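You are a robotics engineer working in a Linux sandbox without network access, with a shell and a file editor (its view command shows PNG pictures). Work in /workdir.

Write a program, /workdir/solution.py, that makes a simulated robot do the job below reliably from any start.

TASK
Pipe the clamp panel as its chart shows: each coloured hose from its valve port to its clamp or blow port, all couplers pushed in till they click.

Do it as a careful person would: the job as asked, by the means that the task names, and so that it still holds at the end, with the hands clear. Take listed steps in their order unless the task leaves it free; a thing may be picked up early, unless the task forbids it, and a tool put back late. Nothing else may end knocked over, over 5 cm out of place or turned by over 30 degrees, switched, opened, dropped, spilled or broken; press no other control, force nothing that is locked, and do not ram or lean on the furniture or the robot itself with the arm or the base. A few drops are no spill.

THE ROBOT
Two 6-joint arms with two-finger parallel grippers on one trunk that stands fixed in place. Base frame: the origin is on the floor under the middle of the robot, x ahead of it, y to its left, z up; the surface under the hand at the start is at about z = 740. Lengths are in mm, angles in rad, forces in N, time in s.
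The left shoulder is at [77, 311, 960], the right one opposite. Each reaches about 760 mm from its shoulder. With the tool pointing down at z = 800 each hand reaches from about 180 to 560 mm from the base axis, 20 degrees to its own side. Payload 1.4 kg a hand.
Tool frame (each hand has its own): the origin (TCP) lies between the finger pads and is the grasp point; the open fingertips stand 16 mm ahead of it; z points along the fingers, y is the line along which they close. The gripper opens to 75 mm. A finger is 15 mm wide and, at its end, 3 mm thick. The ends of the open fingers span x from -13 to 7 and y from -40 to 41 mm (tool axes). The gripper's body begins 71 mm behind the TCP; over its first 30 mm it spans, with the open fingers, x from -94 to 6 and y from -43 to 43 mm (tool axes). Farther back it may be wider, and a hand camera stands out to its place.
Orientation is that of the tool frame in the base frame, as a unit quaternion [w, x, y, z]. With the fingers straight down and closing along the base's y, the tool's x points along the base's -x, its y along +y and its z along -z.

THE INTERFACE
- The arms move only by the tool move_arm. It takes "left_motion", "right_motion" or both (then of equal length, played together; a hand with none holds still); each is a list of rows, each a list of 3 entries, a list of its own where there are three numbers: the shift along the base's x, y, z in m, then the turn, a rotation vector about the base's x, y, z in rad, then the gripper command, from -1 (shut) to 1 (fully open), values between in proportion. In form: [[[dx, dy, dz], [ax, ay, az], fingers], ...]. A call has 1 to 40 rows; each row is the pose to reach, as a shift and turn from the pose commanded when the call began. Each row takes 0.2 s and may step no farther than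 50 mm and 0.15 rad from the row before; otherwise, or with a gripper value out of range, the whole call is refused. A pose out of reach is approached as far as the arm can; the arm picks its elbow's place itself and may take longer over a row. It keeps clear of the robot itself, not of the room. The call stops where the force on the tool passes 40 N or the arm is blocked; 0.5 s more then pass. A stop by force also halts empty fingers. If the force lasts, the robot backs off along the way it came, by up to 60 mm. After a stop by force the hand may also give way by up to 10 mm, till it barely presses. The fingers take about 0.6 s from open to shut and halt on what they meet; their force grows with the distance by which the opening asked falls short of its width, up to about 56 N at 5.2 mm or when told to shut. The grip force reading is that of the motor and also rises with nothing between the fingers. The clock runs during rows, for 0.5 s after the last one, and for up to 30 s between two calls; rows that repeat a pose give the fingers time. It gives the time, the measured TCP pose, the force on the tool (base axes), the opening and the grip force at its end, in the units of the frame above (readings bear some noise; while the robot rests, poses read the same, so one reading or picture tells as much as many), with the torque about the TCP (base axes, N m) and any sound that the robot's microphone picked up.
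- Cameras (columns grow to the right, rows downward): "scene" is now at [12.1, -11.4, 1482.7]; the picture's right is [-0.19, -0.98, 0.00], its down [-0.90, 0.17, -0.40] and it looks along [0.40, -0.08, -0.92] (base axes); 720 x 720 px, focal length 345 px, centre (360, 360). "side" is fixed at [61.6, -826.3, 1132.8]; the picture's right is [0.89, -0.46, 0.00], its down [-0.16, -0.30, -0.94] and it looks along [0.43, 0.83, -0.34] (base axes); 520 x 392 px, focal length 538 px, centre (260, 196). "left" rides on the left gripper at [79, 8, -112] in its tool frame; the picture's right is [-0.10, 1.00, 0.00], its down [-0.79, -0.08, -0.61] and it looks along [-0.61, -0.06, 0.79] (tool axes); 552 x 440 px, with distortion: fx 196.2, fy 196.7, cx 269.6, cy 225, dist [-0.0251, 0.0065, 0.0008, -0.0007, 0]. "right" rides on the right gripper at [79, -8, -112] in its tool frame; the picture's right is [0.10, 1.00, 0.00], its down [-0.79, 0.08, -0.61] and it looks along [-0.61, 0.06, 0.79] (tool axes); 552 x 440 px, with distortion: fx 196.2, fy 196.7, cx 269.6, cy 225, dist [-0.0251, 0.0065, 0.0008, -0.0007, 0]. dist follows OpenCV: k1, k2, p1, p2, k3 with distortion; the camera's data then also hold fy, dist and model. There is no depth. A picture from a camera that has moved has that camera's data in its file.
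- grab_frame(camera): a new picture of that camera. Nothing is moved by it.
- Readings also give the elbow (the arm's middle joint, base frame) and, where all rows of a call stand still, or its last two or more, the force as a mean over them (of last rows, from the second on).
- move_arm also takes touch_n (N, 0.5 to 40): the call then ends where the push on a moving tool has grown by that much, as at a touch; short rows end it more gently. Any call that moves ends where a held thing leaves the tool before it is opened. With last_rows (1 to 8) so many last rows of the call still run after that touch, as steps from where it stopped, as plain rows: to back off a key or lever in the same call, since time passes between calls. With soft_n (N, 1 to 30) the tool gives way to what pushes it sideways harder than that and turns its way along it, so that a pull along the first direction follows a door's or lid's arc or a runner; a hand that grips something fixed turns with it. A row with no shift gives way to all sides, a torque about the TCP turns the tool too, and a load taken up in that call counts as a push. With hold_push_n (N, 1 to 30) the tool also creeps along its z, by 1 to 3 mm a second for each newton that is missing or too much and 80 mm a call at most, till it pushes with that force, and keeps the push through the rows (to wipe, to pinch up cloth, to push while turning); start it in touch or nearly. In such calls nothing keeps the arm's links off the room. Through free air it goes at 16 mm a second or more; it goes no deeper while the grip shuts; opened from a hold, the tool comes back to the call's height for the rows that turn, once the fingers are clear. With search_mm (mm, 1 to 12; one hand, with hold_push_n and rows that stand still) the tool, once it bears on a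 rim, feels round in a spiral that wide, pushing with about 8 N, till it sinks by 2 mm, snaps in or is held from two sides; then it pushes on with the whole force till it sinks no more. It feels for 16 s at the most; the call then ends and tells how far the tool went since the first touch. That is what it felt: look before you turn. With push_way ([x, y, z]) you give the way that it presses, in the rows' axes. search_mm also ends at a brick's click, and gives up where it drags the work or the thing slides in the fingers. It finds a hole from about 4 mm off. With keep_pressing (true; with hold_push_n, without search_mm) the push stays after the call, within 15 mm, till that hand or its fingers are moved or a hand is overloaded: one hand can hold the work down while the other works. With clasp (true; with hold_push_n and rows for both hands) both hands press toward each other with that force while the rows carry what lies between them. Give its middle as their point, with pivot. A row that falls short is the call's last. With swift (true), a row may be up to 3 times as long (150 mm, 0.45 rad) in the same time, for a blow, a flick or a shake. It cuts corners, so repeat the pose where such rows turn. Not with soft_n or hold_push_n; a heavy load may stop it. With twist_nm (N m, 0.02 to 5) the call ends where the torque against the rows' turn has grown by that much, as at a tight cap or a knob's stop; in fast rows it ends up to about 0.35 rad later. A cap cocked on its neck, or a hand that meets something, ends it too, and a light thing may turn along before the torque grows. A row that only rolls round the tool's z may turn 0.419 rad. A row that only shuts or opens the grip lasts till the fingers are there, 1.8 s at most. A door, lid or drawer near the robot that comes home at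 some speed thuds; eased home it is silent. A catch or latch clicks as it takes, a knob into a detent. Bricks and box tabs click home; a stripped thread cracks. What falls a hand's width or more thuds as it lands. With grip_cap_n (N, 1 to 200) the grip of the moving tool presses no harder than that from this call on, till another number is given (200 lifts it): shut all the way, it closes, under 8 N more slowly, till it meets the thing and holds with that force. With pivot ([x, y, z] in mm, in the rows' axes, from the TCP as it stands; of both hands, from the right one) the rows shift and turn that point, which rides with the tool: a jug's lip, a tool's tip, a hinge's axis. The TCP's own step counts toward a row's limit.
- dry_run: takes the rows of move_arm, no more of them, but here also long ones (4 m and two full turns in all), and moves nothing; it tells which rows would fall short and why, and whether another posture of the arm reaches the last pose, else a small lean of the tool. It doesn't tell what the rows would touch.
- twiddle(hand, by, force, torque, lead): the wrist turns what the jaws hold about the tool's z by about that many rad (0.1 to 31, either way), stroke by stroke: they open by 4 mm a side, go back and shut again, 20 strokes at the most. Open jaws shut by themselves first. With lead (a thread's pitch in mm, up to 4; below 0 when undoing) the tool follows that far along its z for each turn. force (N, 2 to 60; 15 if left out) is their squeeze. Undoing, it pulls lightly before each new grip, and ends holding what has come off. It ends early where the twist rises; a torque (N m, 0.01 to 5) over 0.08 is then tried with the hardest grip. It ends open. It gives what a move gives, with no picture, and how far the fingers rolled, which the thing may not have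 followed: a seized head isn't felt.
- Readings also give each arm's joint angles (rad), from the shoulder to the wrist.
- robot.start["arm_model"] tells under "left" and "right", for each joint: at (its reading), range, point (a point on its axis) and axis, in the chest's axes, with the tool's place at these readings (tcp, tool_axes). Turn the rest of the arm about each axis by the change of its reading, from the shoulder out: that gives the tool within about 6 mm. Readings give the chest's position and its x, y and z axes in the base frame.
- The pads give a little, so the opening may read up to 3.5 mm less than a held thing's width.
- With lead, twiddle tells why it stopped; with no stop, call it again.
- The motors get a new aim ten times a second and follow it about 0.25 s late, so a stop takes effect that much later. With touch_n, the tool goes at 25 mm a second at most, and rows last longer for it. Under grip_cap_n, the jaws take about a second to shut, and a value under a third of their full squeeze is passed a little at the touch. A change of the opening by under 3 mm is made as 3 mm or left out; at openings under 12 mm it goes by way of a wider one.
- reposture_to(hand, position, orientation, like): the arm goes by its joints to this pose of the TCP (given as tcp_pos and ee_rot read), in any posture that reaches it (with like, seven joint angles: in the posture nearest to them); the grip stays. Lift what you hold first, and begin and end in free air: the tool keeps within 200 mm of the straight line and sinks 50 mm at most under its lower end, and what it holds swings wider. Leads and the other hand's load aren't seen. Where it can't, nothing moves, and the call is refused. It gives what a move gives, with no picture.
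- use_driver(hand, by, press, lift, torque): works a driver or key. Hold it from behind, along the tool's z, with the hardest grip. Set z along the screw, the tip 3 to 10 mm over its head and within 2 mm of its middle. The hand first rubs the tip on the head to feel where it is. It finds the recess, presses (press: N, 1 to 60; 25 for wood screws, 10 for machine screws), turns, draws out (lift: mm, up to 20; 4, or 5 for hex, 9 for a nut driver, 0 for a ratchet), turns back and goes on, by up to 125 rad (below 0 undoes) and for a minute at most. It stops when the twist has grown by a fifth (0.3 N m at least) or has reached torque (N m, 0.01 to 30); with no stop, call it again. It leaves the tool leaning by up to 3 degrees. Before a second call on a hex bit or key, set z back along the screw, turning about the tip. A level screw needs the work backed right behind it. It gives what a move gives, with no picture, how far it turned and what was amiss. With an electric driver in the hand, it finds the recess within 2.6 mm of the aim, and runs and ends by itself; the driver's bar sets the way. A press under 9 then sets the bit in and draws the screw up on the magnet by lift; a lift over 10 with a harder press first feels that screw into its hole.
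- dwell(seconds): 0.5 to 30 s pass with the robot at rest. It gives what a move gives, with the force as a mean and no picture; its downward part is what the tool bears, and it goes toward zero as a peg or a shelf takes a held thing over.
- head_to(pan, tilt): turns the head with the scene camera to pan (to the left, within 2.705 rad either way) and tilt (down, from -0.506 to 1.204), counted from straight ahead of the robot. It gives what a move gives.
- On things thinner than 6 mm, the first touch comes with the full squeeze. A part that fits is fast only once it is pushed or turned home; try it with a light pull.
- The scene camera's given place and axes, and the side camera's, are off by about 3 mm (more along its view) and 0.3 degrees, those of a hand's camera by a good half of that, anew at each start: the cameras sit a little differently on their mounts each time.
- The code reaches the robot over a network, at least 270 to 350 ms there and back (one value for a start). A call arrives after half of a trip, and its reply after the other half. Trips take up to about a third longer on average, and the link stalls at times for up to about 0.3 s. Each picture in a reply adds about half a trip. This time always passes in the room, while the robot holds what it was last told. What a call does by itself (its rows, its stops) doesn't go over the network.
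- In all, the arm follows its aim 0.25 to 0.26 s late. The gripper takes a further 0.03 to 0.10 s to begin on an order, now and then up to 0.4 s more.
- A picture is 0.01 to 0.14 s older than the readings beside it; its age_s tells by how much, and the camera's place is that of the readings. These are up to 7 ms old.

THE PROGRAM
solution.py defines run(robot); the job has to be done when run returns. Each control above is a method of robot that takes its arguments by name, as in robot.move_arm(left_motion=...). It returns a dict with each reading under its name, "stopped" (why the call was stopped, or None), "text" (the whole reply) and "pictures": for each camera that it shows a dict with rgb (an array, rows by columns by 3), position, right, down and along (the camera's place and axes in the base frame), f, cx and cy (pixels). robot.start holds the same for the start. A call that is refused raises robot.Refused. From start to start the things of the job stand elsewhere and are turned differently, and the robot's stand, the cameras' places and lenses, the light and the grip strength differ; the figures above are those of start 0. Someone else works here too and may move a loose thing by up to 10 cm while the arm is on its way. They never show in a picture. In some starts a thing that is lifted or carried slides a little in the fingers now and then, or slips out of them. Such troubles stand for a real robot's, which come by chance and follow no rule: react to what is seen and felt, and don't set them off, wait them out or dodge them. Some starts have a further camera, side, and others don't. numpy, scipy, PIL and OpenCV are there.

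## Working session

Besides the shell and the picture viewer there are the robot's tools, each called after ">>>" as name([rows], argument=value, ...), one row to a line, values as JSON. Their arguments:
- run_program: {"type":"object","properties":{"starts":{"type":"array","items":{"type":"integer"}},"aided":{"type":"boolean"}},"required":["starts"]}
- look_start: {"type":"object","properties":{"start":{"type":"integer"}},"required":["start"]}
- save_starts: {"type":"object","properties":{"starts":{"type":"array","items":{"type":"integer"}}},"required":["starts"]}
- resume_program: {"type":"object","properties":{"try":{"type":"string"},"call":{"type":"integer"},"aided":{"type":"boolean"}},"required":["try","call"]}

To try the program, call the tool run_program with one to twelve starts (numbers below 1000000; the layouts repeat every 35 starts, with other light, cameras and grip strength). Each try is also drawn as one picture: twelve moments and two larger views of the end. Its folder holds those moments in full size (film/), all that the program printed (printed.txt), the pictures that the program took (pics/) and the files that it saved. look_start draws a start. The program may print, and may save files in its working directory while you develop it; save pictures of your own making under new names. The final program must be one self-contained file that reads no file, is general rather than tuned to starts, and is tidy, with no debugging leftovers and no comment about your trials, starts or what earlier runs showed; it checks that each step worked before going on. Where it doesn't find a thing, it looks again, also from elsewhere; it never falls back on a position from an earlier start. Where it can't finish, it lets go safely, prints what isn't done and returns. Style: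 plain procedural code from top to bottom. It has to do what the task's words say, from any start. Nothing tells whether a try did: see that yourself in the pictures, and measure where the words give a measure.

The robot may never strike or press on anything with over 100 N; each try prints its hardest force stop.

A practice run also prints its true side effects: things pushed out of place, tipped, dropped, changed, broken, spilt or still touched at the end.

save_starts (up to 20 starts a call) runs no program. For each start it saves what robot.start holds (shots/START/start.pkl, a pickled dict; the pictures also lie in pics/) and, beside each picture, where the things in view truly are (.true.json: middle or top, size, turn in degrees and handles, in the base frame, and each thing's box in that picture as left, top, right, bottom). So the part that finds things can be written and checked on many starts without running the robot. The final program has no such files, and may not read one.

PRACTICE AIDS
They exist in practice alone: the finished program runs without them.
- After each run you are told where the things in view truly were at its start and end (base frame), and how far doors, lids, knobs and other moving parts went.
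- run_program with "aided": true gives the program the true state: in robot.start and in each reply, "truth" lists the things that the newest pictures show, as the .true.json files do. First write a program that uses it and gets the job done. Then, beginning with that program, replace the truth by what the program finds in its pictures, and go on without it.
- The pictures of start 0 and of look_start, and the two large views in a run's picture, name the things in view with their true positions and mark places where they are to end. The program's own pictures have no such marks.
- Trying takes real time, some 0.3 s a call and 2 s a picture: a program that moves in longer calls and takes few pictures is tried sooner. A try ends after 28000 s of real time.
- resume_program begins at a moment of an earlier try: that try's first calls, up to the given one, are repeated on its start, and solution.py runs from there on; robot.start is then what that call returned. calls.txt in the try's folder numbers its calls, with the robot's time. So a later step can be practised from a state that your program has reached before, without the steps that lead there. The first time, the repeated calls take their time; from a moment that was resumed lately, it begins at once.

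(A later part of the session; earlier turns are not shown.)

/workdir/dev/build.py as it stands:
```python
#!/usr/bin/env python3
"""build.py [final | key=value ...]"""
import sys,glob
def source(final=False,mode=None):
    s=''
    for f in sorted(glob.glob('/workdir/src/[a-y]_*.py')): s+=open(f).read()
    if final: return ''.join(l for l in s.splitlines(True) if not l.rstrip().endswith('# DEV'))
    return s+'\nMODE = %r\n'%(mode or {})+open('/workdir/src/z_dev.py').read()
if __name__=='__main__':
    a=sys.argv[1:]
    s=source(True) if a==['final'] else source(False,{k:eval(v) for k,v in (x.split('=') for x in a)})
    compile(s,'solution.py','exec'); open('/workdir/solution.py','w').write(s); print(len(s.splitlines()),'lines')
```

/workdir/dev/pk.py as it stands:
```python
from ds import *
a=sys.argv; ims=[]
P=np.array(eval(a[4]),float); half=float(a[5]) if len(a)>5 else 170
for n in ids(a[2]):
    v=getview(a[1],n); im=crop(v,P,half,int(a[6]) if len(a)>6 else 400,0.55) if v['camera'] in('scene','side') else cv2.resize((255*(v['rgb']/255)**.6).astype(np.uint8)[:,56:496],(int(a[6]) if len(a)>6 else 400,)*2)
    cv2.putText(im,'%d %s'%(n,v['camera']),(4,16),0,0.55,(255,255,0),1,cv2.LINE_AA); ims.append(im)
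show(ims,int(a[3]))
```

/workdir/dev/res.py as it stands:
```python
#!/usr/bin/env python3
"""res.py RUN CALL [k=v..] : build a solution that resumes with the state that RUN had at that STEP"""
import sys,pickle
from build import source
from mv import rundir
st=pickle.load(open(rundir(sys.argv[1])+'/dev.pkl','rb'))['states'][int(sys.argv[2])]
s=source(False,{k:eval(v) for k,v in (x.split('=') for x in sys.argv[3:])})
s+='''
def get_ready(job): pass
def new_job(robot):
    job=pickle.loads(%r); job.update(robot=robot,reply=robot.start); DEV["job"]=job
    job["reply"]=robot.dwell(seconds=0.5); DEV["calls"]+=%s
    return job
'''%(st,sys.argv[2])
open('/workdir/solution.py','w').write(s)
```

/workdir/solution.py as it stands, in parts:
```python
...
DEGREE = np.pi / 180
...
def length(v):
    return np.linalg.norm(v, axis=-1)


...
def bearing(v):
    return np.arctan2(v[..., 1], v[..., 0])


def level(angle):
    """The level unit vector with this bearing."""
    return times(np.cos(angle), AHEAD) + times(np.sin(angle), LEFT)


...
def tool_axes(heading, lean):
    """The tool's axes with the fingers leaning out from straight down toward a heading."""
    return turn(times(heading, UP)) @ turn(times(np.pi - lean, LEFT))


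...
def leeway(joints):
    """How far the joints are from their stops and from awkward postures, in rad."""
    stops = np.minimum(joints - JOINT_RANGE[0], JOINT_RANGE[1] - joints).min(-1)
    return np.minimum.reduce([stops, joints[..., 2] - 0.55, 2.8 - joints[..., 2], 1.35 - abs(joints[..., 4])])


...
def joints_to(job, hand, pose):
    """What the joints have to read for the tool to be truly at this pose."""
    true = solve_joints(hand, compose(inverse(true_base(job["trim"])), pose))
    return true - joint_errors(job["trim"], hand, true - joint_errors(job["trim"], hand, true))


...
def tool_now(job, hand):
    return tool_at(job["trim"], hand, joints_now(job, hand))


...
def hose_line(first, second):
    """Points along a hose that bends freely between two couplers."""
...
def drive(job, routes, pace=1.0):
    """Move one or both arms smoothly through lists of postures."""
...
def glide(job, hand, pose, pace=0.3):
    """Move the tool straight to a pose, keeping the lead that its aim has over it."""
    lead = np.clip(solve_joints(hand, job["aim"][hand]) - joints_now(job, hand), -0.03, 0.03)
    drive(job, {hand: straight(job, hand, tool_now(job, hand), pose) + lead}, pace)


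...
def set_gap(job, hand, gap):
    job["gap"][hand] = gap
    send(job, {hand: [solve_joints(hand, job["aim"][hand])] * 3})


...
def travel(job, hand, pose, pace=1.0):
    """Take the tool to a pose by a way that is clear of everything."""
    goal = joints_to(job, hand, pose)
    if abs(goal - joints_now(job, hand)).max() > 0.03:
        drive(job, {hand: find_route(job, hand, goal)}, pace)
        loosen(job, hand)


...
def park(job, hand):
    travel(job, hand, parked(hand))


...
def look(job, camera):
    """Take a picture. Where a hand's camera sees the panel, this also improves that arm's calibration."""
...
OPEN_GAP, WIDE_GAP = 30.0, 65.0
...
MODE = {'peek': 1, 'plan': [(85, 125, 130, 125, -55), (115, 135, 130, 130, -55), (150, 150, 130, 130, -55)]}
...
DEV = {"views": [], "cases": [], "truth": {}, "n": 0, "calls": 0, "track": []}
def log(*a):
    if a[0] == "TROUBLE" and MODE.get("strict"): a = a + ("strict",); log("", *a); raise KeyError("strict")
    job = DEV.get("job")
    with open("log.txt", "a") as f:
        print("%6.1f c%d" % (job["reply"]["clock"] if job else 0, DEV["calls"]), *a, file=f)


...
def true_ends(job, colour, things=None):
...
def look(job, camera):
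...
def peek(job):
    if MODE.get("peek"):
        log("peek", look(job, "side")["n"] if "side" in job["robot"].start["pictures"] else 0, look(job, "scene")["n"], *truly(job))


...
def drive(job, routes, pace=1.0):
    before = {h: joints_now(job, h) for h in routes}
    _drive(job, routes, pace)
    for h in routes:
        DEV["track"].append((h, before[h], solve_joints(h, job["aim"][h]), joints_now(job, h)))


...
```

>>> resume_program(try="040_start41", call=234, aided=true)

```text
start 41: the program ran to its end; ended at 583 s after 24 calls; force stops 0; side effects: air hose green a is still touched; air hose green is still touched; picture: runs/041_start41/film.png
truly, at the start (base frame, mm): red air hose middle [354.0, -354.0, 745.0]; red coupler middle [494.0, -362.0, 748.0], turned -95.0 degrees; red coupler middle [215.0, -337.0, 748.0], turned -95.0 degrees; blue air hose middle [373.0, 140.0, 745.0]; blue coupler middle [513.0, 133.0, 748.0], turned -91.0 degrees; blue coupler middle [233.0, 138.0, 748.0], turned -91.0 degrees; yellow air hose middle [361.0, -274.0, 745.0]; yellow coupler middle [501.0, -277.0, 748.0], turned -93.0 degrees; yellow coupler middle [222.0, -262.0, 748.0], turned -93.0 degrees; green air hose middle [451.0, 246.0, 748.0]; green coupler middle [583.0, 199.0, 748.0], turned -105.0 degrees; green coupler middle [320.0, 297.0, 748.0], turned -116.0 degrees; black air hose middle [407.0, 230.0, 745.0]; black coupler middle [538.0, 280.0, 748.0], turned -65.0 degrees; black coupler middle [276.0, 180.0, 748.0], turned -72.0 degrees; black knurled nut middle [370.0, -505.0, 748.0], turned -90.0 degrees
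truly, at the end (base frame, mm): red air hose middle [354.0, -354.0, 745.0]; red coupler middle [494.0, -362.0, 748.0], turned -95.0 degrees; red coupler middle [215.0, -337.0, 748.0], turned -95.0 degrees; blue air hose middle [346.0, -12.0, 861.0]; blue coupler middle [420.0, -15.0, 794.0], turned -139.0 degrees; blue coupler middle [280.0, -2.0, 794.0], turned 137.0 degrees; yellow air hose middle [348.0, -57.0, 863.0]; yellow coupler middle [280.0, -60.0, 794.0], turned 4.0 degrees; yellow coupler middle [420.0, -60.0, 795.0], turned 22.0 degrees; green air hose middle [364.0, -128.0, 838.0]; green coupler middle [421.0, -106.0, 821.0], turned -94.0 degrees; green coupler middle [364.0, -188.0, 759.0], turned -75.0 degrees; black air hose middle [407.0, 230.0, 745.0]; black coupler middle [538.0, 280.0, 748.0], turned -65.0 degrees; black coupler middle [276.0, 180.0, 748.0], turned -72.0 degrees; black knurled nut middle [290.0, -505.0, 748.0], turned -90.0 degrees
plugged {'red': 0, 'blue': 2, 'yellow': 2, 'green': 0, 'black': 0} clock 582.3
```

```bash
cd /workdir; dev/lq 41 400 | cut -c1-190; cd dev; python3 pk.py 41 1-6 3 "(380,20,1060)" 170 400
```

```text
c236 station [58] [58] [4. -2. 5] [-4. -2. -6]
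c237 station [58] [58] [7. -3. 6] [-6. -2. -8]
c238 station [47.2] [47.2] [9. -4. 9] [-8. -2. -9]
c243 result [-7. 72. -123] 95 [1. 3. 9]
c244 hold_up right green
c250 hanging green [4 74 -108] [66 100 127]
c250 case hang [4 5 6] 0 moved [4.1 77.6 23. ][7 25] ERR [-0.4 -0.3 0.6][-6 -1]
c251 first [102. -169.7 -110.1] 0.0 1.09 1.0 0.2
c254 peek 0 7 [100 -146 260] [0 0 10] [50 -109 137] [-4 1 9]
c256 peek 0 8 [94 -126 65] [0 0 10] [30 -136 9] [-8 2 6]
c258 peek 0 9 [71 -46 61] [0 0 10] [30 -135 10] [-8 3 5]
```

View /workdir/view/a.png

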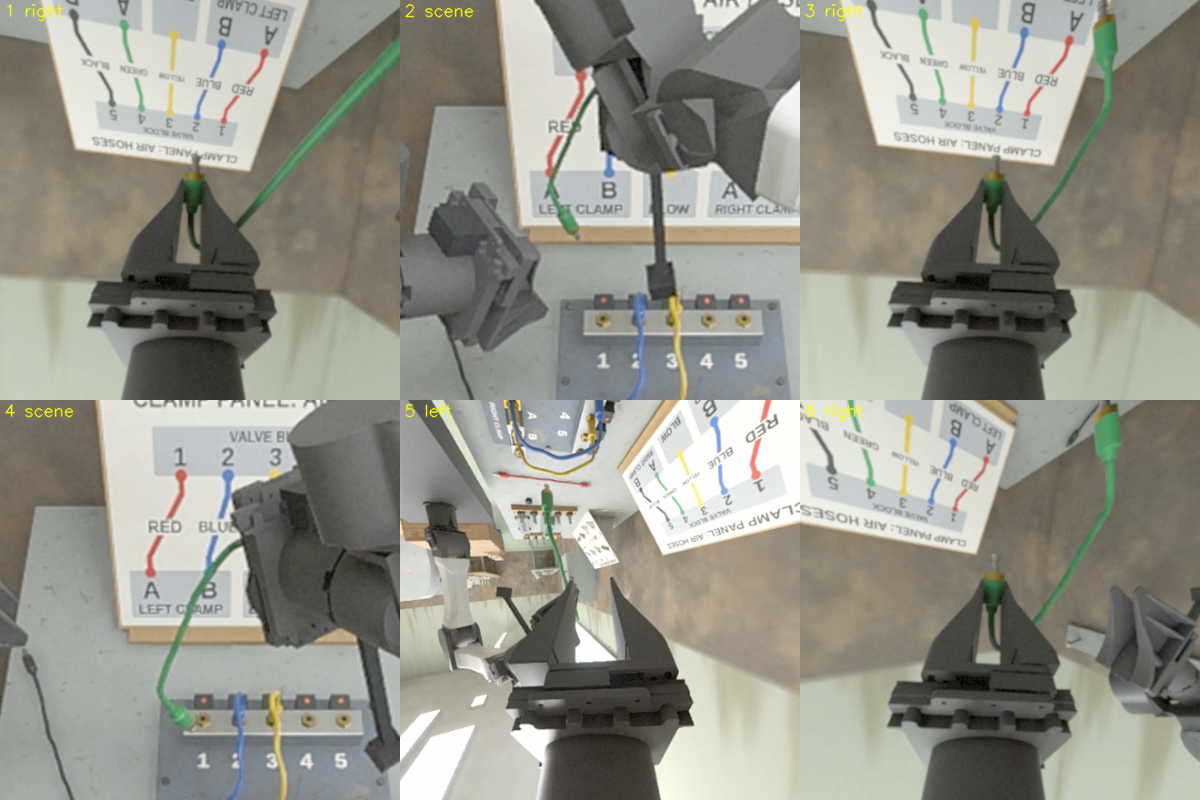

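```bash
cd /workdir/dev; cat > x_sw.py <<'E'

def _run(robot):
    job = new_job(robot); hand, colour = "right", "green"
    DEV["colour"] = colour
    for k, end, dr, dz, pitch in MODE["plan"]:
        look(job, "scene")
        plugged = job["ends"][colour][0]
        free = max(true_ends(job, colour), key=lambda e: length(e[0] - plugged[0]))
        job["ends"][colour][1:] = [free]
        line = hose_line(plugged, free); crest = line[k]
        log("top true", [t["top_z"] for t in DEV["now"] if t["name"] == "green air hose"], line[:, 2].max() + 3, crest)
        start = bearing((plugged[0] - free[0]) @ job["panel"][1]); end = bearing(-level(end * DEGREE))
        radius = length((crest - plugged[0])[:2])
        def pose(part, out, rise, lean):
            heading = start + part * (end - start) + bearing(job["panel"][1][:, 0])
            return np.r_[plugged[0][:2], crest[2] + rise] - (radius + out) * level(heading), tool_axes(heading, lean)
        job["gap"][hand] = 40.0
        travel(job, hand, pose(0, 0, 70, 0))
        glide(job, hand, pose(0, 0, 0, 0))
        set_gap(job, hand, 4.5)
        log("   grip hose", job["reply"][hand + "_finger_gap"], job["reply"][hand + "_gripper_force"], radius)
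        for st in [(0.3, 0, 5, 0), (0.6, 0, 5, 0), (1, 0, 5, 0), (1, dr, dz, pitch)]:
            j = joints_to(job, hand, pose(*st)); drive(job, {hand: [j]}, 0.3)
            log("st", leeway(j).round(2), (tool_now(job, hand)[0] - pose(*st)[0]).round())
        peek(job); look(job, hand)
        set_gap(job, hand, OPEN_GAP)
        glide(job, hand, pose(1, 0, 70, 0))
        park(job, hand)
        peek(job)
        free = max(true_ends(job, colour), key=lambda e: length(e[0] - plugged[0]))
        log("RESULT", np.degrees(bearing(free[0] - plugged[0])).round(), length((free[0] - plugged[0])[:2]).round())
E
python3 res.py 40 266 peek=1 'plan=[(10,-75,0,0,0),(10,-75,10,-20,0),(10,-75,15,-35,0.3)]'; cat x_sw.py >> ../solution.py
```

```text
(no output)
```

>>> resume_program(try="040_start41", call=266, aided=true)

```text
start 41: the program ran to its end; ended at 697 s after 43 calls; force stops 0; side effects: none; picture: runs/042_start41/film.png
truly, at the start (base frame, mm): red air hose middle [354.0, -354.0, 745.0]; red coupler middle [494.0, -362.0, 748.0], turned -95.0 degrees; red coupler middle [215.0, -337.0, 748.0], turned -95.0 degrees; blue air hose middle [373.0, 140.0, 745.0]; blue coupler middle [513.0, 133.0, 748.0], turned -91.0 degrees; blue coupler middle [233.0, 138.0, 748.0], turned -91.0 degrees; yellow air hose middle [361.0, -274.0, 745.0]; yellow coupler middle [501.0, -277.0, 748.0], turned -93.0 degrees; yellow coupler middle [222.0, -262.0, 748.0], turned -93.0 degrees; green air hose middle [451.0, 246.0, 748.0]; green coupler middle [583.0, 199.0, 748.0], turned -105.0 degrees; green coupler middle [320.0, 297.0, 748.0], turned -116.0 degrees; black air hose middle [407.0, 230.0, 745.0]; black coupler middle [538.0, 280.0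, 748.0], turned -65.0 degrees; black coupler middle [276.0, 180.0, 748.0], turned -72.0 degrees; black knurled nut middle [370.0, -505.0, 748.0], turned -90.0 degrees
truly, at the end (base frame, mm): red air hose middle [354.0, -354.0, 745.0]; red coupler middle [494.0, -362.0, 748.0], turned -95.0 degrees; red coupler middle [215.0, -337.0, 748.0], turned -95.0 degrees; blue air hose middle [346.0, -12.0, 861.0]; blue coupler middle [420.0, -15.0, 794.0], turned -139.0 degrees; blue coupler middle [280.0, -2.0, 794.0], turned 138.0 degrees; yellow air hose middle [348.0, -57.0, 863.0]; yellow coupler middle [280.0, -60.0, 794.0], turned 4.0 degrees; yellow coupler middle [420.0, -60.0, 795.0], turned 22.0 degrees; green air hose middle [352.0, -139.0, 834.0]; green coupler middle [420.0, -105.0, 794.0], turned -93.0 degrees; green coupler middle [304.0, -210.0, 758.0], turned -38.0 degrees; black air hose middle [407.0, 230.0, 745.0]; black coupler middle [538.0, 280.0, 748.0], turned -65.0 degrees; black coupler middle [276.0, 180.0, 748.0], turned -72.0 degrees; black knurled nut middle [290.0, -505.0, 748.0], turned -90.0 degrees
plugged {'red': 0, 'blue': 2, 'yellow': 2, 'green': 1, 'black': 0} clock 696.1
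```

```bash
cd /workdir; dev/lq 42 400 | cut -c1-190; cd dev; python3 pk.py 42 1-12 4 "(380,-170,800)" 170 360
```

```text
c268 top true [862.0] 871.6586073667274 [371. -133.8 867.9]
c271 grip hose 3.8 0.0 60.03021619589071
c272 st 0.48 [0. 0. -0]
c273 st 0.47 [1. -0. 0]
c274 st 0.46 [0. -0. 1]
c275 st 0.47 [0. -1. 1]
c276 peek 0 2 [70 -45 34] [0 -0 10] [-42 -159 0] [-2 4 9]
c281 peek 0 4 [70 -45 34] [0 -0 10] [-42 -159 0] [-2 4 9]
c281 RESULT -135.0 160.0
c282 top true [862.0] 871.6586073667274 [371. -133.8 867.9]
c285 grip hose 3.8 0.0 60.03021619589071
c286 st 0.48 [0. -0. -0]
c287 st 0.47 [-0. -1. 0]
c288 st 0.46 [-0. -1. -0]
c289 st 0.55 [-0. -1. 0]
c290 peek 0 6 [70 -45 34] [0 -0 10] [-42 -159 0] [-2 4 9]
c295 peek 0 8 [70 -45 34] [0 -0 10] [-42 -159 0] [-2 4 9]
c295 RESULT -135.0 160.0
c296 top true [862.0] 871.6586073667274 [371. -133.8 867.9]
c299 grip hose 3.8 0.0 60.03021619589071
c300 st 0.48 [0. -0. -0]
c301 st 0.47 [1. 0. 1]
c302 st 0.46 [0. -1. 0]
c303 st 0.56 [0. -1. 1]
c304 peek 0 10 [70 -45 34] [0 -0 10] [-42 -159 0] [-2 4 9]
c309 peek 0 12 [70 -45 34] [0 -0 10] [-42 -159 0] [-2 4 9]
c309 RESULT -135.0 160.0
```

View /workdir/view/a.png

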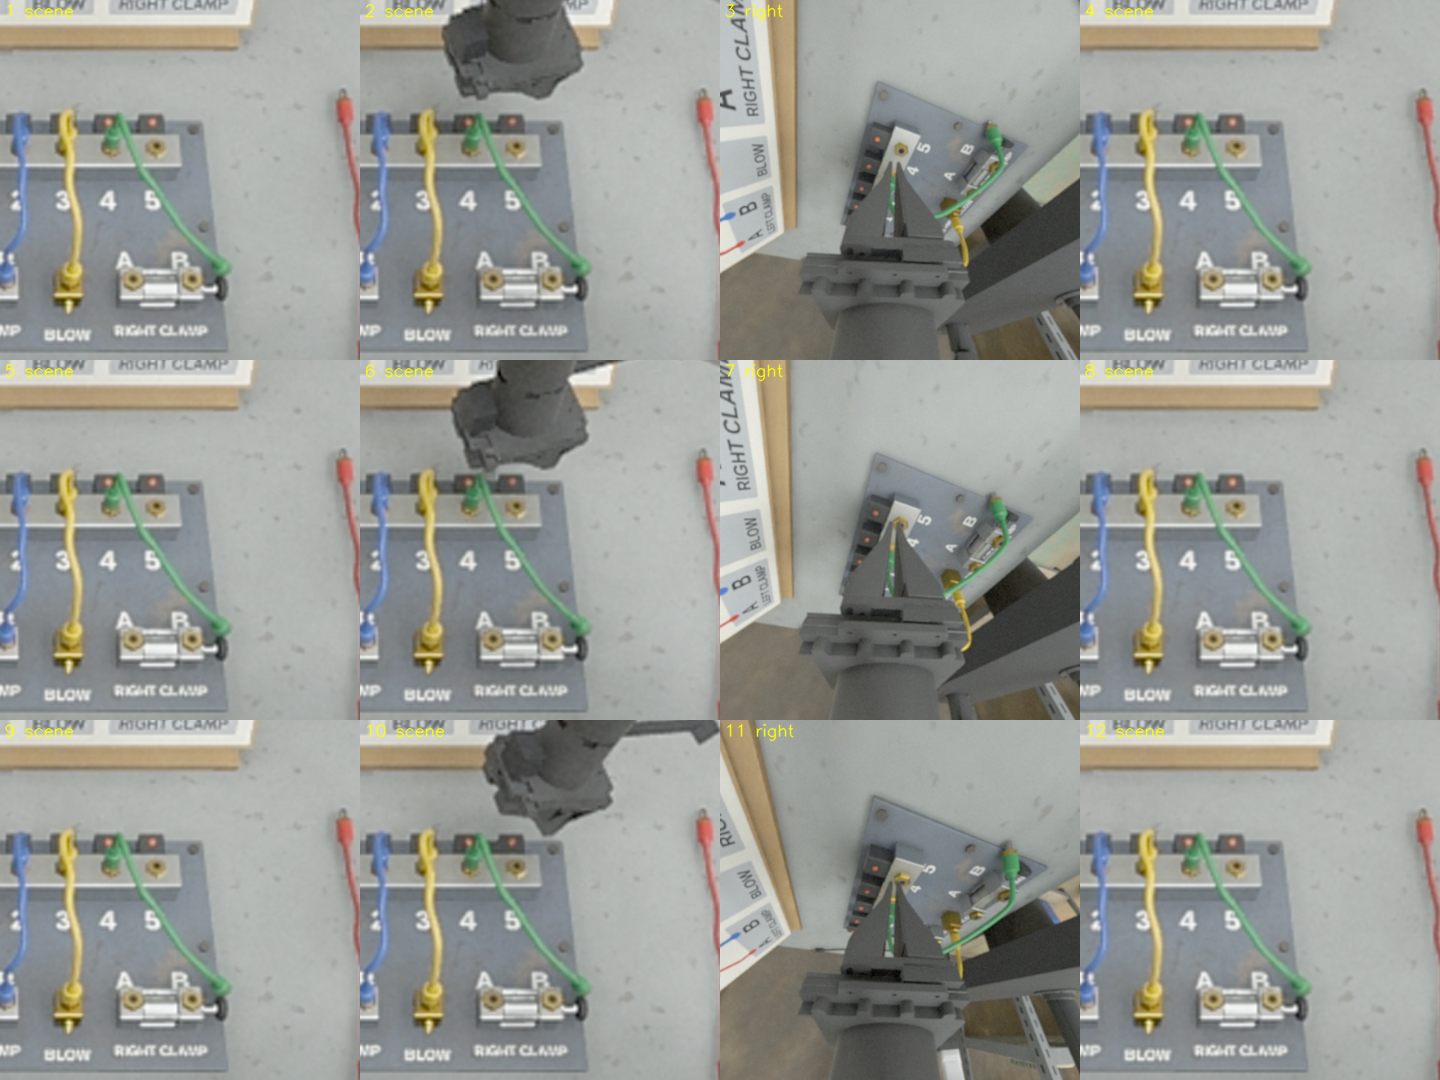

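```bash
cd /workdir; ls; ls src dev; wc -l src/*; cat src/a_head.py src/b_arm.py
```

```text
dev
pics
runs
shots
solution.py
src
start0
view
dev:
ba.pkl
ba.py
ba2.pkl
build.py
c1.py
c2.py
camlib.py
ds.py
e1.py
e2.py
e3.py
e4.py
e5.py
e6.py
e7.py
e8.py
e9.py
ed.py
exp.py
f1.py
f2.py
f3.py
f4.py
f5.py
f6.py
f7.py
idk.py
lg
lib0.py
lq
ls_
mont.py
mont2.py
mv.py
pan1.py
pan2.py
panels.pkl
pk.py
rect.py
reg.pkl
res.py
rl.py
t_arm.py
t_arm2.py
t_el.py
t_h.py
t_h2.py
t_hd.py
t_ho.py
t_ho2.py
t_ho3.py
t_lay.py
t_lo.py
t_ov.py
t_pk.py
t_reg.py
t_sw.py
t_x.py
t_x2.py
tr.py
x1.py
x_roll.py
x_set.py
x_sw.py

src:
a_head.py
b_arm.py
c_cam.py
d_move.py
e_look.py
f_see.py
g_job.py
z_dev.py
  135 src/a_head.py
  200 src/b_arm.py
  198 src/c_cam.py
  126 src/d_move.py
  135 src/e_look.py
  334 src/f_see.py
  432 src/g_job.py
  141 src/z_dev.py
 1701 total
"""Pipe the clamp panel: five hoses, each from its valve port to its clamp or blow port.

The hoses are fitted from the middle outward, so that every port can be reached from its free side.
The panel's lettering and ports serve as landmarks by which the arms and cameras are calibrated.
Lengths are in mm. A pose is a pair (position, rotation matrix) in the base frame. A coupler's pose
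has its origin at the tip of the nipple and its z toward the hose.
"""
from contextlib import suppress

import cv2
import numpy as np
from scipy.optimize import least_squares, linear_sum_assignment
from scipy.spatial.distance import cdist
from scipy.spatial.transform import Rotation

HANDS = ("left", "right")
SIDE = {"left": 1.0, "right": -1.0}
OTHER = {"left": "right", "right": "left"}
AHEAD, LEFT, UP = np.eye(3)
DEGREE = np.pi / 180
TABLE_Z = 740.0
RANDOM = np.random.default_rng(0)

# The panel in its own frame: origin on the table under its middle, x to the valve block, y to the left.
PLATE_Z = 8.0
VALVE_PORTS = np.array([(70.0, y, 48.0) for y in (90, 45, 0, -45, -90)])
CLAMP_PORTS = np.array([(-70.0, y, 48.0) for y in (112, 58, 0, -58, -112)])
LAMPS = np.array([(103.4, y, 37.6) for y in VALVE_PORTS[:, 1]])
PLATE = ((-125, -150, 0), (125, 150, PLATE_Z))
BLOW_BLOCK = ((-83, -12, 8), (-57, 12, 40))
BLOCKS = ([((53, -115, 8), (87, 115, 40))]
          + [((87, y - 12, 8), (112, y + 12, 37)) for y in VALVE_PORTS[:, 1]]
          + [((-85, y - 10, 8), (-55, y + 10, 40)) for y in (112, 58, -58, -112)]
          + [((-82, y - 17, 8), (-58, y + 17, 36)) for y in (85, -85)]
          + [((-81, y - 4, 12), (-59, y + 4, 35)) for y in (145, -145)])
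# White lettering on the plate: text, left and right y, top and bottom x, stroke width.
LETTERING = [("1", 96.7, 83.3, 39.8, 20.0, 3.8), ("2", 52.3, 38.6, 39.9, 20.1, 3.6),
             ("3", 7.2, -6.6, 39.2, 19.4, 3.6), ("4", -37.6, -52.9, 39.3, 19.5, 3.6),
             ("5", -82.6, -96.5, 39.7, 19.9, 3.6),
             ("A", 120.1, 104.4, -27.1, -44.1, 3.3), ("B", 65.6, 50.7, -27.2, -44.2, 3.3),
             ("A", -49.9, -65.5, -27.0, -44.0, 3.3), ("B", -104.3, -119.2, -27.2, -44.2, 3.3),
             ("LEFT", 131.1, 97.5, -102.4, -112.0, 2.0), ("CLAMP", 92.8, 44.6, -102.4, -112.0, 2.0),
             ("BLOW", 21.3, -21.0, -106.0, -115.9, 2.0),
             ("RIGHT", -44.7, -83.1, -102.6, -111.7, 2.0), ("CLAMP", -87.4, -131.6, -102.6, -111.7, 2.0)]
# The chart leans back behind the panel; its own y runs to the left and its z up the sheet.
CHART = (np.array([226.0, 0.0, 12.0]), Rotation.from_euler("y", 30, degrees=True).as_matrix())
# Where its lines leave the five valve ports, and where they arrive at the five clamp and blow ports.
CHART_LINE_ENDS = np.array([[(0, y, 198) for y in (116, 58, 0, -58, -116)], [(0, y, 98) for y in (161, 83, 0, -83, -161)]])


# ---------------------------------------------------------------- geometry

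def unit(v):
    v = np.asarray(v, float)
    return v / np.maximum(np.linalg.norm(v, axis=-1, keepdims=True), 1e-9)


def length(v):
    return np.linalg.norm(v, axis=-1)


def dot(a, b):
    return (a * b).sum(-1)


def times(amounts, vector):
    return np.asarray(amounts, float)[..., None] * vector


def bearing(v):
    return np.arctan2(v[..., 1], v[..., 0])


def level(angle):
    """The level unit vector with this bearing."""
    return times(np.cos(angle), AHEAD) + times(np.sin(angle), LEFT)


def turn(vector):
    return Rotation.from_rotvec(vector).as_matrix()


def turn_between(start, end):
    return Rotation.from_matrix(end @ start.swapaxes(-1, -2)).as_rotvec()


def to_base(pose, points):
    return np.einsum("...ij,...j->...i", pose[1], np.asarray(points, float)) + pose[0]


def to_local(pose, points):
    return (np.asarray(points, float) - pose[0]) @ pose[1]


def compose(a, b):
    return to_base(a, b[0]), a[1] @ b[1]


def inverse(pose):
    back = pose[1].swapaxes(-1, -2)
    return to_base((0.0, back), -pose[0]), back


def shifted(pose, shift):
    return pose[0] + shift, pose[1]


def nudged(pose, step):
    """The pose shifted by step[:3] and turned about its own origin by step[3:]."""
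    return pose[0] + step[..., :3], turn(step[..., 3:]) @ pose[1]


def step_between(start, end):
    return np.concatenate([end[0] - start[0], turn_between(start[1], end[1])], -1)


def coupler_pose(tip, axis):
    """The pose of a coupler with this tip and this direction toward its hose."""
    axis = unit(axis)
    across = unit(np.cross(UP + 1e-3 * AHEAD, axis))
    return np.asarray(tip, float), np.stack([np.cross(across, axis), across, axis], -1)


def combinations(*ranges):
    return [column.ravel() for column in np.meshgrid(*ranges, indexing="ij")]


def box_corners(box):
    return np.stack(combinations(*np.array(box, float).T), -1)


def ring(centre, radius, corners):
    return centre + radius * level(np.arange(corners) * 2 * np.pi / corners)


# ---------------------------------------------------------------- the arms and their calibration

UPPER_ARM, FOREARM, ELBOW_CRANK, WRIST_LINK = 264.0, 252.3, 0.240, 73.9
WRIST_IN_TOOL = np.array([-44.0, 0.0, -166.5])
WEIGHT_IN_TOOL = np.array([-35.0, 0.0, -115.0])
JOINT_RANGE = np.array([(-2.0, -1.536, 0.0, -1.536, -1.536, -2.059), (2.0, 2.059, 3.054, 1.536, 1.536, 2.059)])
JOINT_STIFFNESS = np.array([240.0, 220.0, 240.0, 10.5, 10.5, 10.5])
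# The trim says how the true robot differs from its readings. It holds the shift and turn of the base,
# then five rows of six for each arm: joint offsets, sag per mm of lever, backlash under the hand's
# weight, play left by the last long move, and the shift and turn of the camera on its mount.
OFFSET, SAG, BACKLASH, PLAY, MOUNT = range(5)
ARM_TRIM = np.array([[0.0, -0.018, 0.012, 0.0, 0.0, 0.0],
                     [0.0, 4.5e-5, 1e-5, 4e-5, 4e-5, 4e-5],
                     [0.0, 0.0, 0.0, 0.002, 0.004, 0.003],
                     [0.0] * 6,
                     [0.0] * 6])
ARM_DOUBT = np.array([[0.02, 0.02, 0.02, 0.04, 0.03, 0.05],
                      [1e-7, 2e-5, 2e-5, 6e-5, 6e-5, 6e-5],
                      [1e-5, 1e-5, 1e-5, 0.002, 0.002, 0.002],
                      [0.0015, 0.0005, 0.0005, 0.002, 0.002, 0.002],
                      [1.5, 1.5, 2.0, 0.003, 0.003, 0.003]])
FIRST_TRIM = np.r_[np.zeros(4), ARM_TRIM.ravel(), ARM_TRIM.ravel()]
FIRST_DOUBT = np.r_[5.0, 5.0, 1.5, 0.006, ARM_DOUBT.ravel(), ARM_DOUBT.ravel()]
TRIM_ROWS = {hand: 4 + 30 * k + np.arange(30).reshape(5, 6) for k, hand in enumerate(HANDS)}


def shoulder(hand):
    return np.array([60.0, 300.0 * SIDE[hand], 960.0])


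def tool_axes(heading, lean):
    """The tool's axes with the fingers leaning out from straight down toward a heading."""
    return turn(times(heading, UP)) @ turn(times(np.pi - lean, LEFT))


def linkage(hand, joints):
    """The tool's pose, a point on each joint's axis, and those axes."""
    swing, lift, elbow, pitch, yaw, roll = np.moveaxis(joints, -1, 0)
    out, across = level(swing), level(swing + np.pi / 2)
    slope = lift + elbow + pitch
    upper, lower, link, hinge = (times(np.sin(angle), out) + times(np.cos(angle), UP)
                                 for angle in (lift, lift + elbow - ELBOW_CRANK, slope, slope - np.pi / 2))
    z = times(np.cos(yaw), link) + times(np.sin(yaw), across)
    x = -times(np.cos(roll), hinge) - times(np.sin(roll), np.cross(z, hinge))
    axes = np.stack([x, np.cross(z, x), z], -1)
    spans = [0 * out, 20 * out, UPPER_ARM * upper, FOREARM * lower, WRIST_LINK * link, 0 * out]
    points = shoulder(hand) + np.cumsum(np.stack(spans, -2), -2)
    return (points[..., 5, :] - axes @ WRIST_IN_TOOL, axes), points, np.stack([0 * out + UP, across, across, across, hinge, z], -2)


def solve_joints(hand, pose):
    """The joint angles for a pose of the tool; beyond reach the elbow is straight."""
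    wrist = to_base(pose, WRIST_IN_TOOL) - shoulder(hand)
    x, z = pose[1][..., 0], pose[1][..., 2]
    swing = bearing(wrist)
    out = level(swing)
    slope = np.arctan2(dot(z, out), z[..., 2]) % (2 * np.pi)
    far, high = dot(wrist, out) - 20 - WRIST_LINK * np.sin(slope), wrist[..., 2] - WRIST_LINK * np.cos(slope)
    bend = np.arccos(np.clip((far ** 2 + high ** 2 - UPPER_ARM ** 2 - FOREARM ** 2) / (2 * UPPER_ARM * FOREARM), -1, 1))
    lift = np.arctan2(far, high) - np.arctan2(FOREARM * np.sin(bend), UPPER_ARM + FOREARM * np.cos(bend))
    unrolled = times(np.cos(slope), out) - times(np.sin(slope), UP)
    return np.stack([swing, lift, bend + ELBOW_CRANK, slope - lift - bend - ELBOW_CRANK,
                     np.arcsin(np.clip(dot(z, level(swing + np.pi / 2)), -1, 1)),
                     np.arctan2(dot(np.cross(unrolled, x), z), dot(unrolled, x))], -1)


def leeway(joints):
    """How far the joints are from their stops and from awkward postures, in rad."""
    stops = np.minimum(joints - JOINT_RANGE[0], JOINT_RANGE[1] - joints).min(-1)
    return np.minimum.reduce([stops, joints[..., 2] - 0.55, 2.8 - joints[..., 2], 1.35 - abs(joints[..., 4])])


def levers(hand, joints, point):
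    """The lever about each joint of a downward force at a point of the tool."""
    pose, points, axes = linkage(hand, joints)
    return -np.cross(axes, to_base(pose, point)[..., None, :] - points)[..., 2]


def joint_errors(trim, hand, joints):
    rows, lever = trim[TRIM_ROWS[hand]], levers(hand, joints, WEIGHT_IN_TOOL)
    return rows[OFFSET] + rows[PLAY] + rows[SAG] * lever + rows[BACKLASH] * np.tanh(lever / 10)


def true_base(trim):
    return trim[:3], turn(trim[3] * UP)


def tool_at(trim, hand, joints):
    """Where the tool truly is when the joints read these angles."""
    return compose(true_base(trim), linkage(hand, joints + joint_errors(trim, hand, joints))[0])


def joints_to(job, hand, pose):
    """What the joints have to read for the tool to be truly at this pose."""
    true = solve_joints(hand, compose(inverse(true_base(job["trim"])), pose))
    return true - joint_errors(job["trim"], hand, true - joint_errors(job["trim"], hand, true))


def read_pose(reply, hand):
    return np.array(reply[hand + "_tcp_pos"], float), Rotation.from_quat(np.roll(reply[hand + "_ee_rot"], -1)).as_matrix()


def joints_now(job, hand):
    return solve_joints(hand, read_pose(job["reply"], hand))


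def tool_now(job, hand):
    return tool_at(job["trim"], hand, joints_now(job, hand))


# ---------------------------------------------------------------- keeping clear of things

ROBOT_BOXES = [((-90, -450, 798), (167, 450, 857)), ((-70, -50, 850), (40, 50, 1600))]
PANEL_BOXES = ([((-2000, -2000, -500), (2000, 2000, 0)), PLATE, BLOW_BLOCK] + BLOCKS
               + [(port - (10, 10, 9), port + (10, 10, 0)) for port in np.r_[VALVE_PORTS, CLAMP_PORTS]])
# The chart's foot, and the neighbouring work with its own chart.
BENCH_BOXES = [((218, -205, 0), (400, 205, 14)), ((-90, -470, 0), (50, -425, 22)),
               ((-200, -900, 0), (200, -490, 130)), ((200, -900, 0), (500, -500, 330))]
CHART_BOXES = [((-2, -218, 0), (15, 218, 313))]
# A finger's outline as x, z and thickness in the tool's frame.
FINGER = np.array([(7, 16, 3), (-10, 16, 3), (7, 0, 5.5), (-22, 0, 5.5), (7, -20, 10), (-40, -20, 10),
                   (7, -42, 18), (-57, -42, 18), (7, -70, 26), (-94, -62, 26)], float)


def gripper_balls(hand, gap):
    """Balls (x, y, z, radius) that fill the gripper, in the tool's frame."""
    balls = []
    for z in (14.5, 8, 0, -9, -19, -31, -45, -60):
        radius = np.interp(-z, -FINGER[::2, 1], FINGER[::2, 2]) / 2
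        back = np.interp(-z, -FINGER[1::2, 1], FINGER[1::2, 0])
        balls += [(x, side * (gap / 2 + radius), z, radius)
                  for side in (-1, 1) for x in np.linspace(7 - radius, back + 1.3 * radius, 3)]
    balls += [(-89, side * (gap / 2 + 8), -65, 5) for side in (-1, 1)]
    balls += [(x, y, -80, 11) for x in (-85, -58, -30, -3) for y in (-34, 0, 34)]
    balls += [(-82, 0, -105, 18)] + [(-44, 0, z, 31) for z in (-110, -140, -170, -195)]
    balls += [(x, 0, -127, 8) for x in (5, 25, 45, 65)] + [(92, 9 * SIDE[hand], -124, 19)]
    return np.array(balls, float)


def arm_balls(job, hand, joints, gap):
    """Centres and radii of balls that fill an arm, for a list of postures."""
    base = true_base(job["trim"])
    pose, points, axes = linkage(hand, joints + joint_errors(job["trim"], hand, joints))
    balls = gripper_balls(hand, gap)
    limbs = [(points[:, 4] + reach * axes[:, 4], 33) for reach in (35, 68)]
    limbs += [(points[:, 3] + reach * axes[:, 3], 36) for reach in (-15, 15)] + [(points[:, 3] + 45 * axes[:, 4], 30)]
    limbs += [(points[:, k] + part * (points[:, k + 1] - points[:, k]), 45) for k in (1, 2) for part in (0, 0.2, 0.4, 0.6, 0.8)]
    centres = np.concatenate([balls[:, :3] @ pose[1].swapaxes(1, 2) + pose[0][:, None], np.stack([c for c, _ in limbs], 1)], 1)
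    return centres @ base[1].T + base[0], np.r_[balls[:, 3], [radius for _, radius in limbs]]


def box_distance(points, boxes):
    """Distance of points from the nearest box, below zero inside one."""
    coordinates = np.ascontiguousarray(np.moveaxis(points, -1, 0), np.float32)
    nearest = np.full(points.shape[:-1], np.inf, np.float32)
    for low, high in np.array(boxes, np.float32):
        beyond = [np.maximum(a - c, c - b) for a, b, c in zip(low, high, coordinates)]
        outside = np.sqrt(sum(np.maximum(b, 0) ** 2 for b in beyond))
        nearest = np.minimum(nearest, outside + np.minimum(np.maximum.reduce(beyond), 0))
    return nearest


def bench_distance(job, points):
    local = to_local(job["panel"], points)
    return np.minimum(box_distance(local, PANEL_BOXES + BENCH_BOXES), box_distance(to_local(CHART, local), CHART_BOXES))


def hose_line(first, second):
    """Points along a hose that bends freely between two couplers."""
    ends = [to_base(end, 44 * UP) for end in (first, second)]
    t = np.linspace(0, 1, 24)[:, None]
    lines = [(1 - t) ** 2 * (1 + 2 * t) * ends[0] + t ** 2 * (3 - 2 * t) * ends[1]
             + pull * t * (1 - t) * ((1 - t) * first[1][:, 2] + t * second[1][:, 2]) for pull in range(150, 600, 10)]
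    return min(lines, key=lambda line: abs(length(np.diff(line, axis=0)).sum() - 232))


def hose_balls(job, spared=None):
    """Balls along the couplers that are known to be somewhere, and along the hoses that stand up."""
    balls = [np.zeros((1, 4))]
    for colour, ends in job["ends"].items():
        if colour != spared:
            balls += [np.c_[to_base(end, times((8, 21, 34), UP)), (5, 8, 9)] for end in ends]
            if len(ends) == 2 and ends[0][1][2, 2] > 0.9:
                balls.append(np.c_[hose_line(*ends), np.full(24, 3.0)])
    return np.concatenate(balls)


def clearance(job, hand, joints, gap, spared=None, other_arm=True):
    """The least distance from anything for each of a list of postures; one hose may be left out."""
    centres, radii = arm_balls(job, hand, np.atleast_2d(joints), gap)
    things = hose_balls(job, spared)
    if other_arm:
        other = OTHER[hand]
        places, sizes = arm_balls(job, other, joints_now(job, other)[None], job["reply"][other + "_finger_gap"])
        things = np.r_[things, np.c_[places[0], sizes + 8]]
    room = np.minimum(bench_distance(job, centres), box_distance(to_local(true_base(job["trim"]), centres), ROBOT_BOXES))
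    room = np.minimum(room, [(cdist(posture, things[:, :3]) - things[:, 3]).min(1) for posture in centres])
    return (room - radii).min(1)
```

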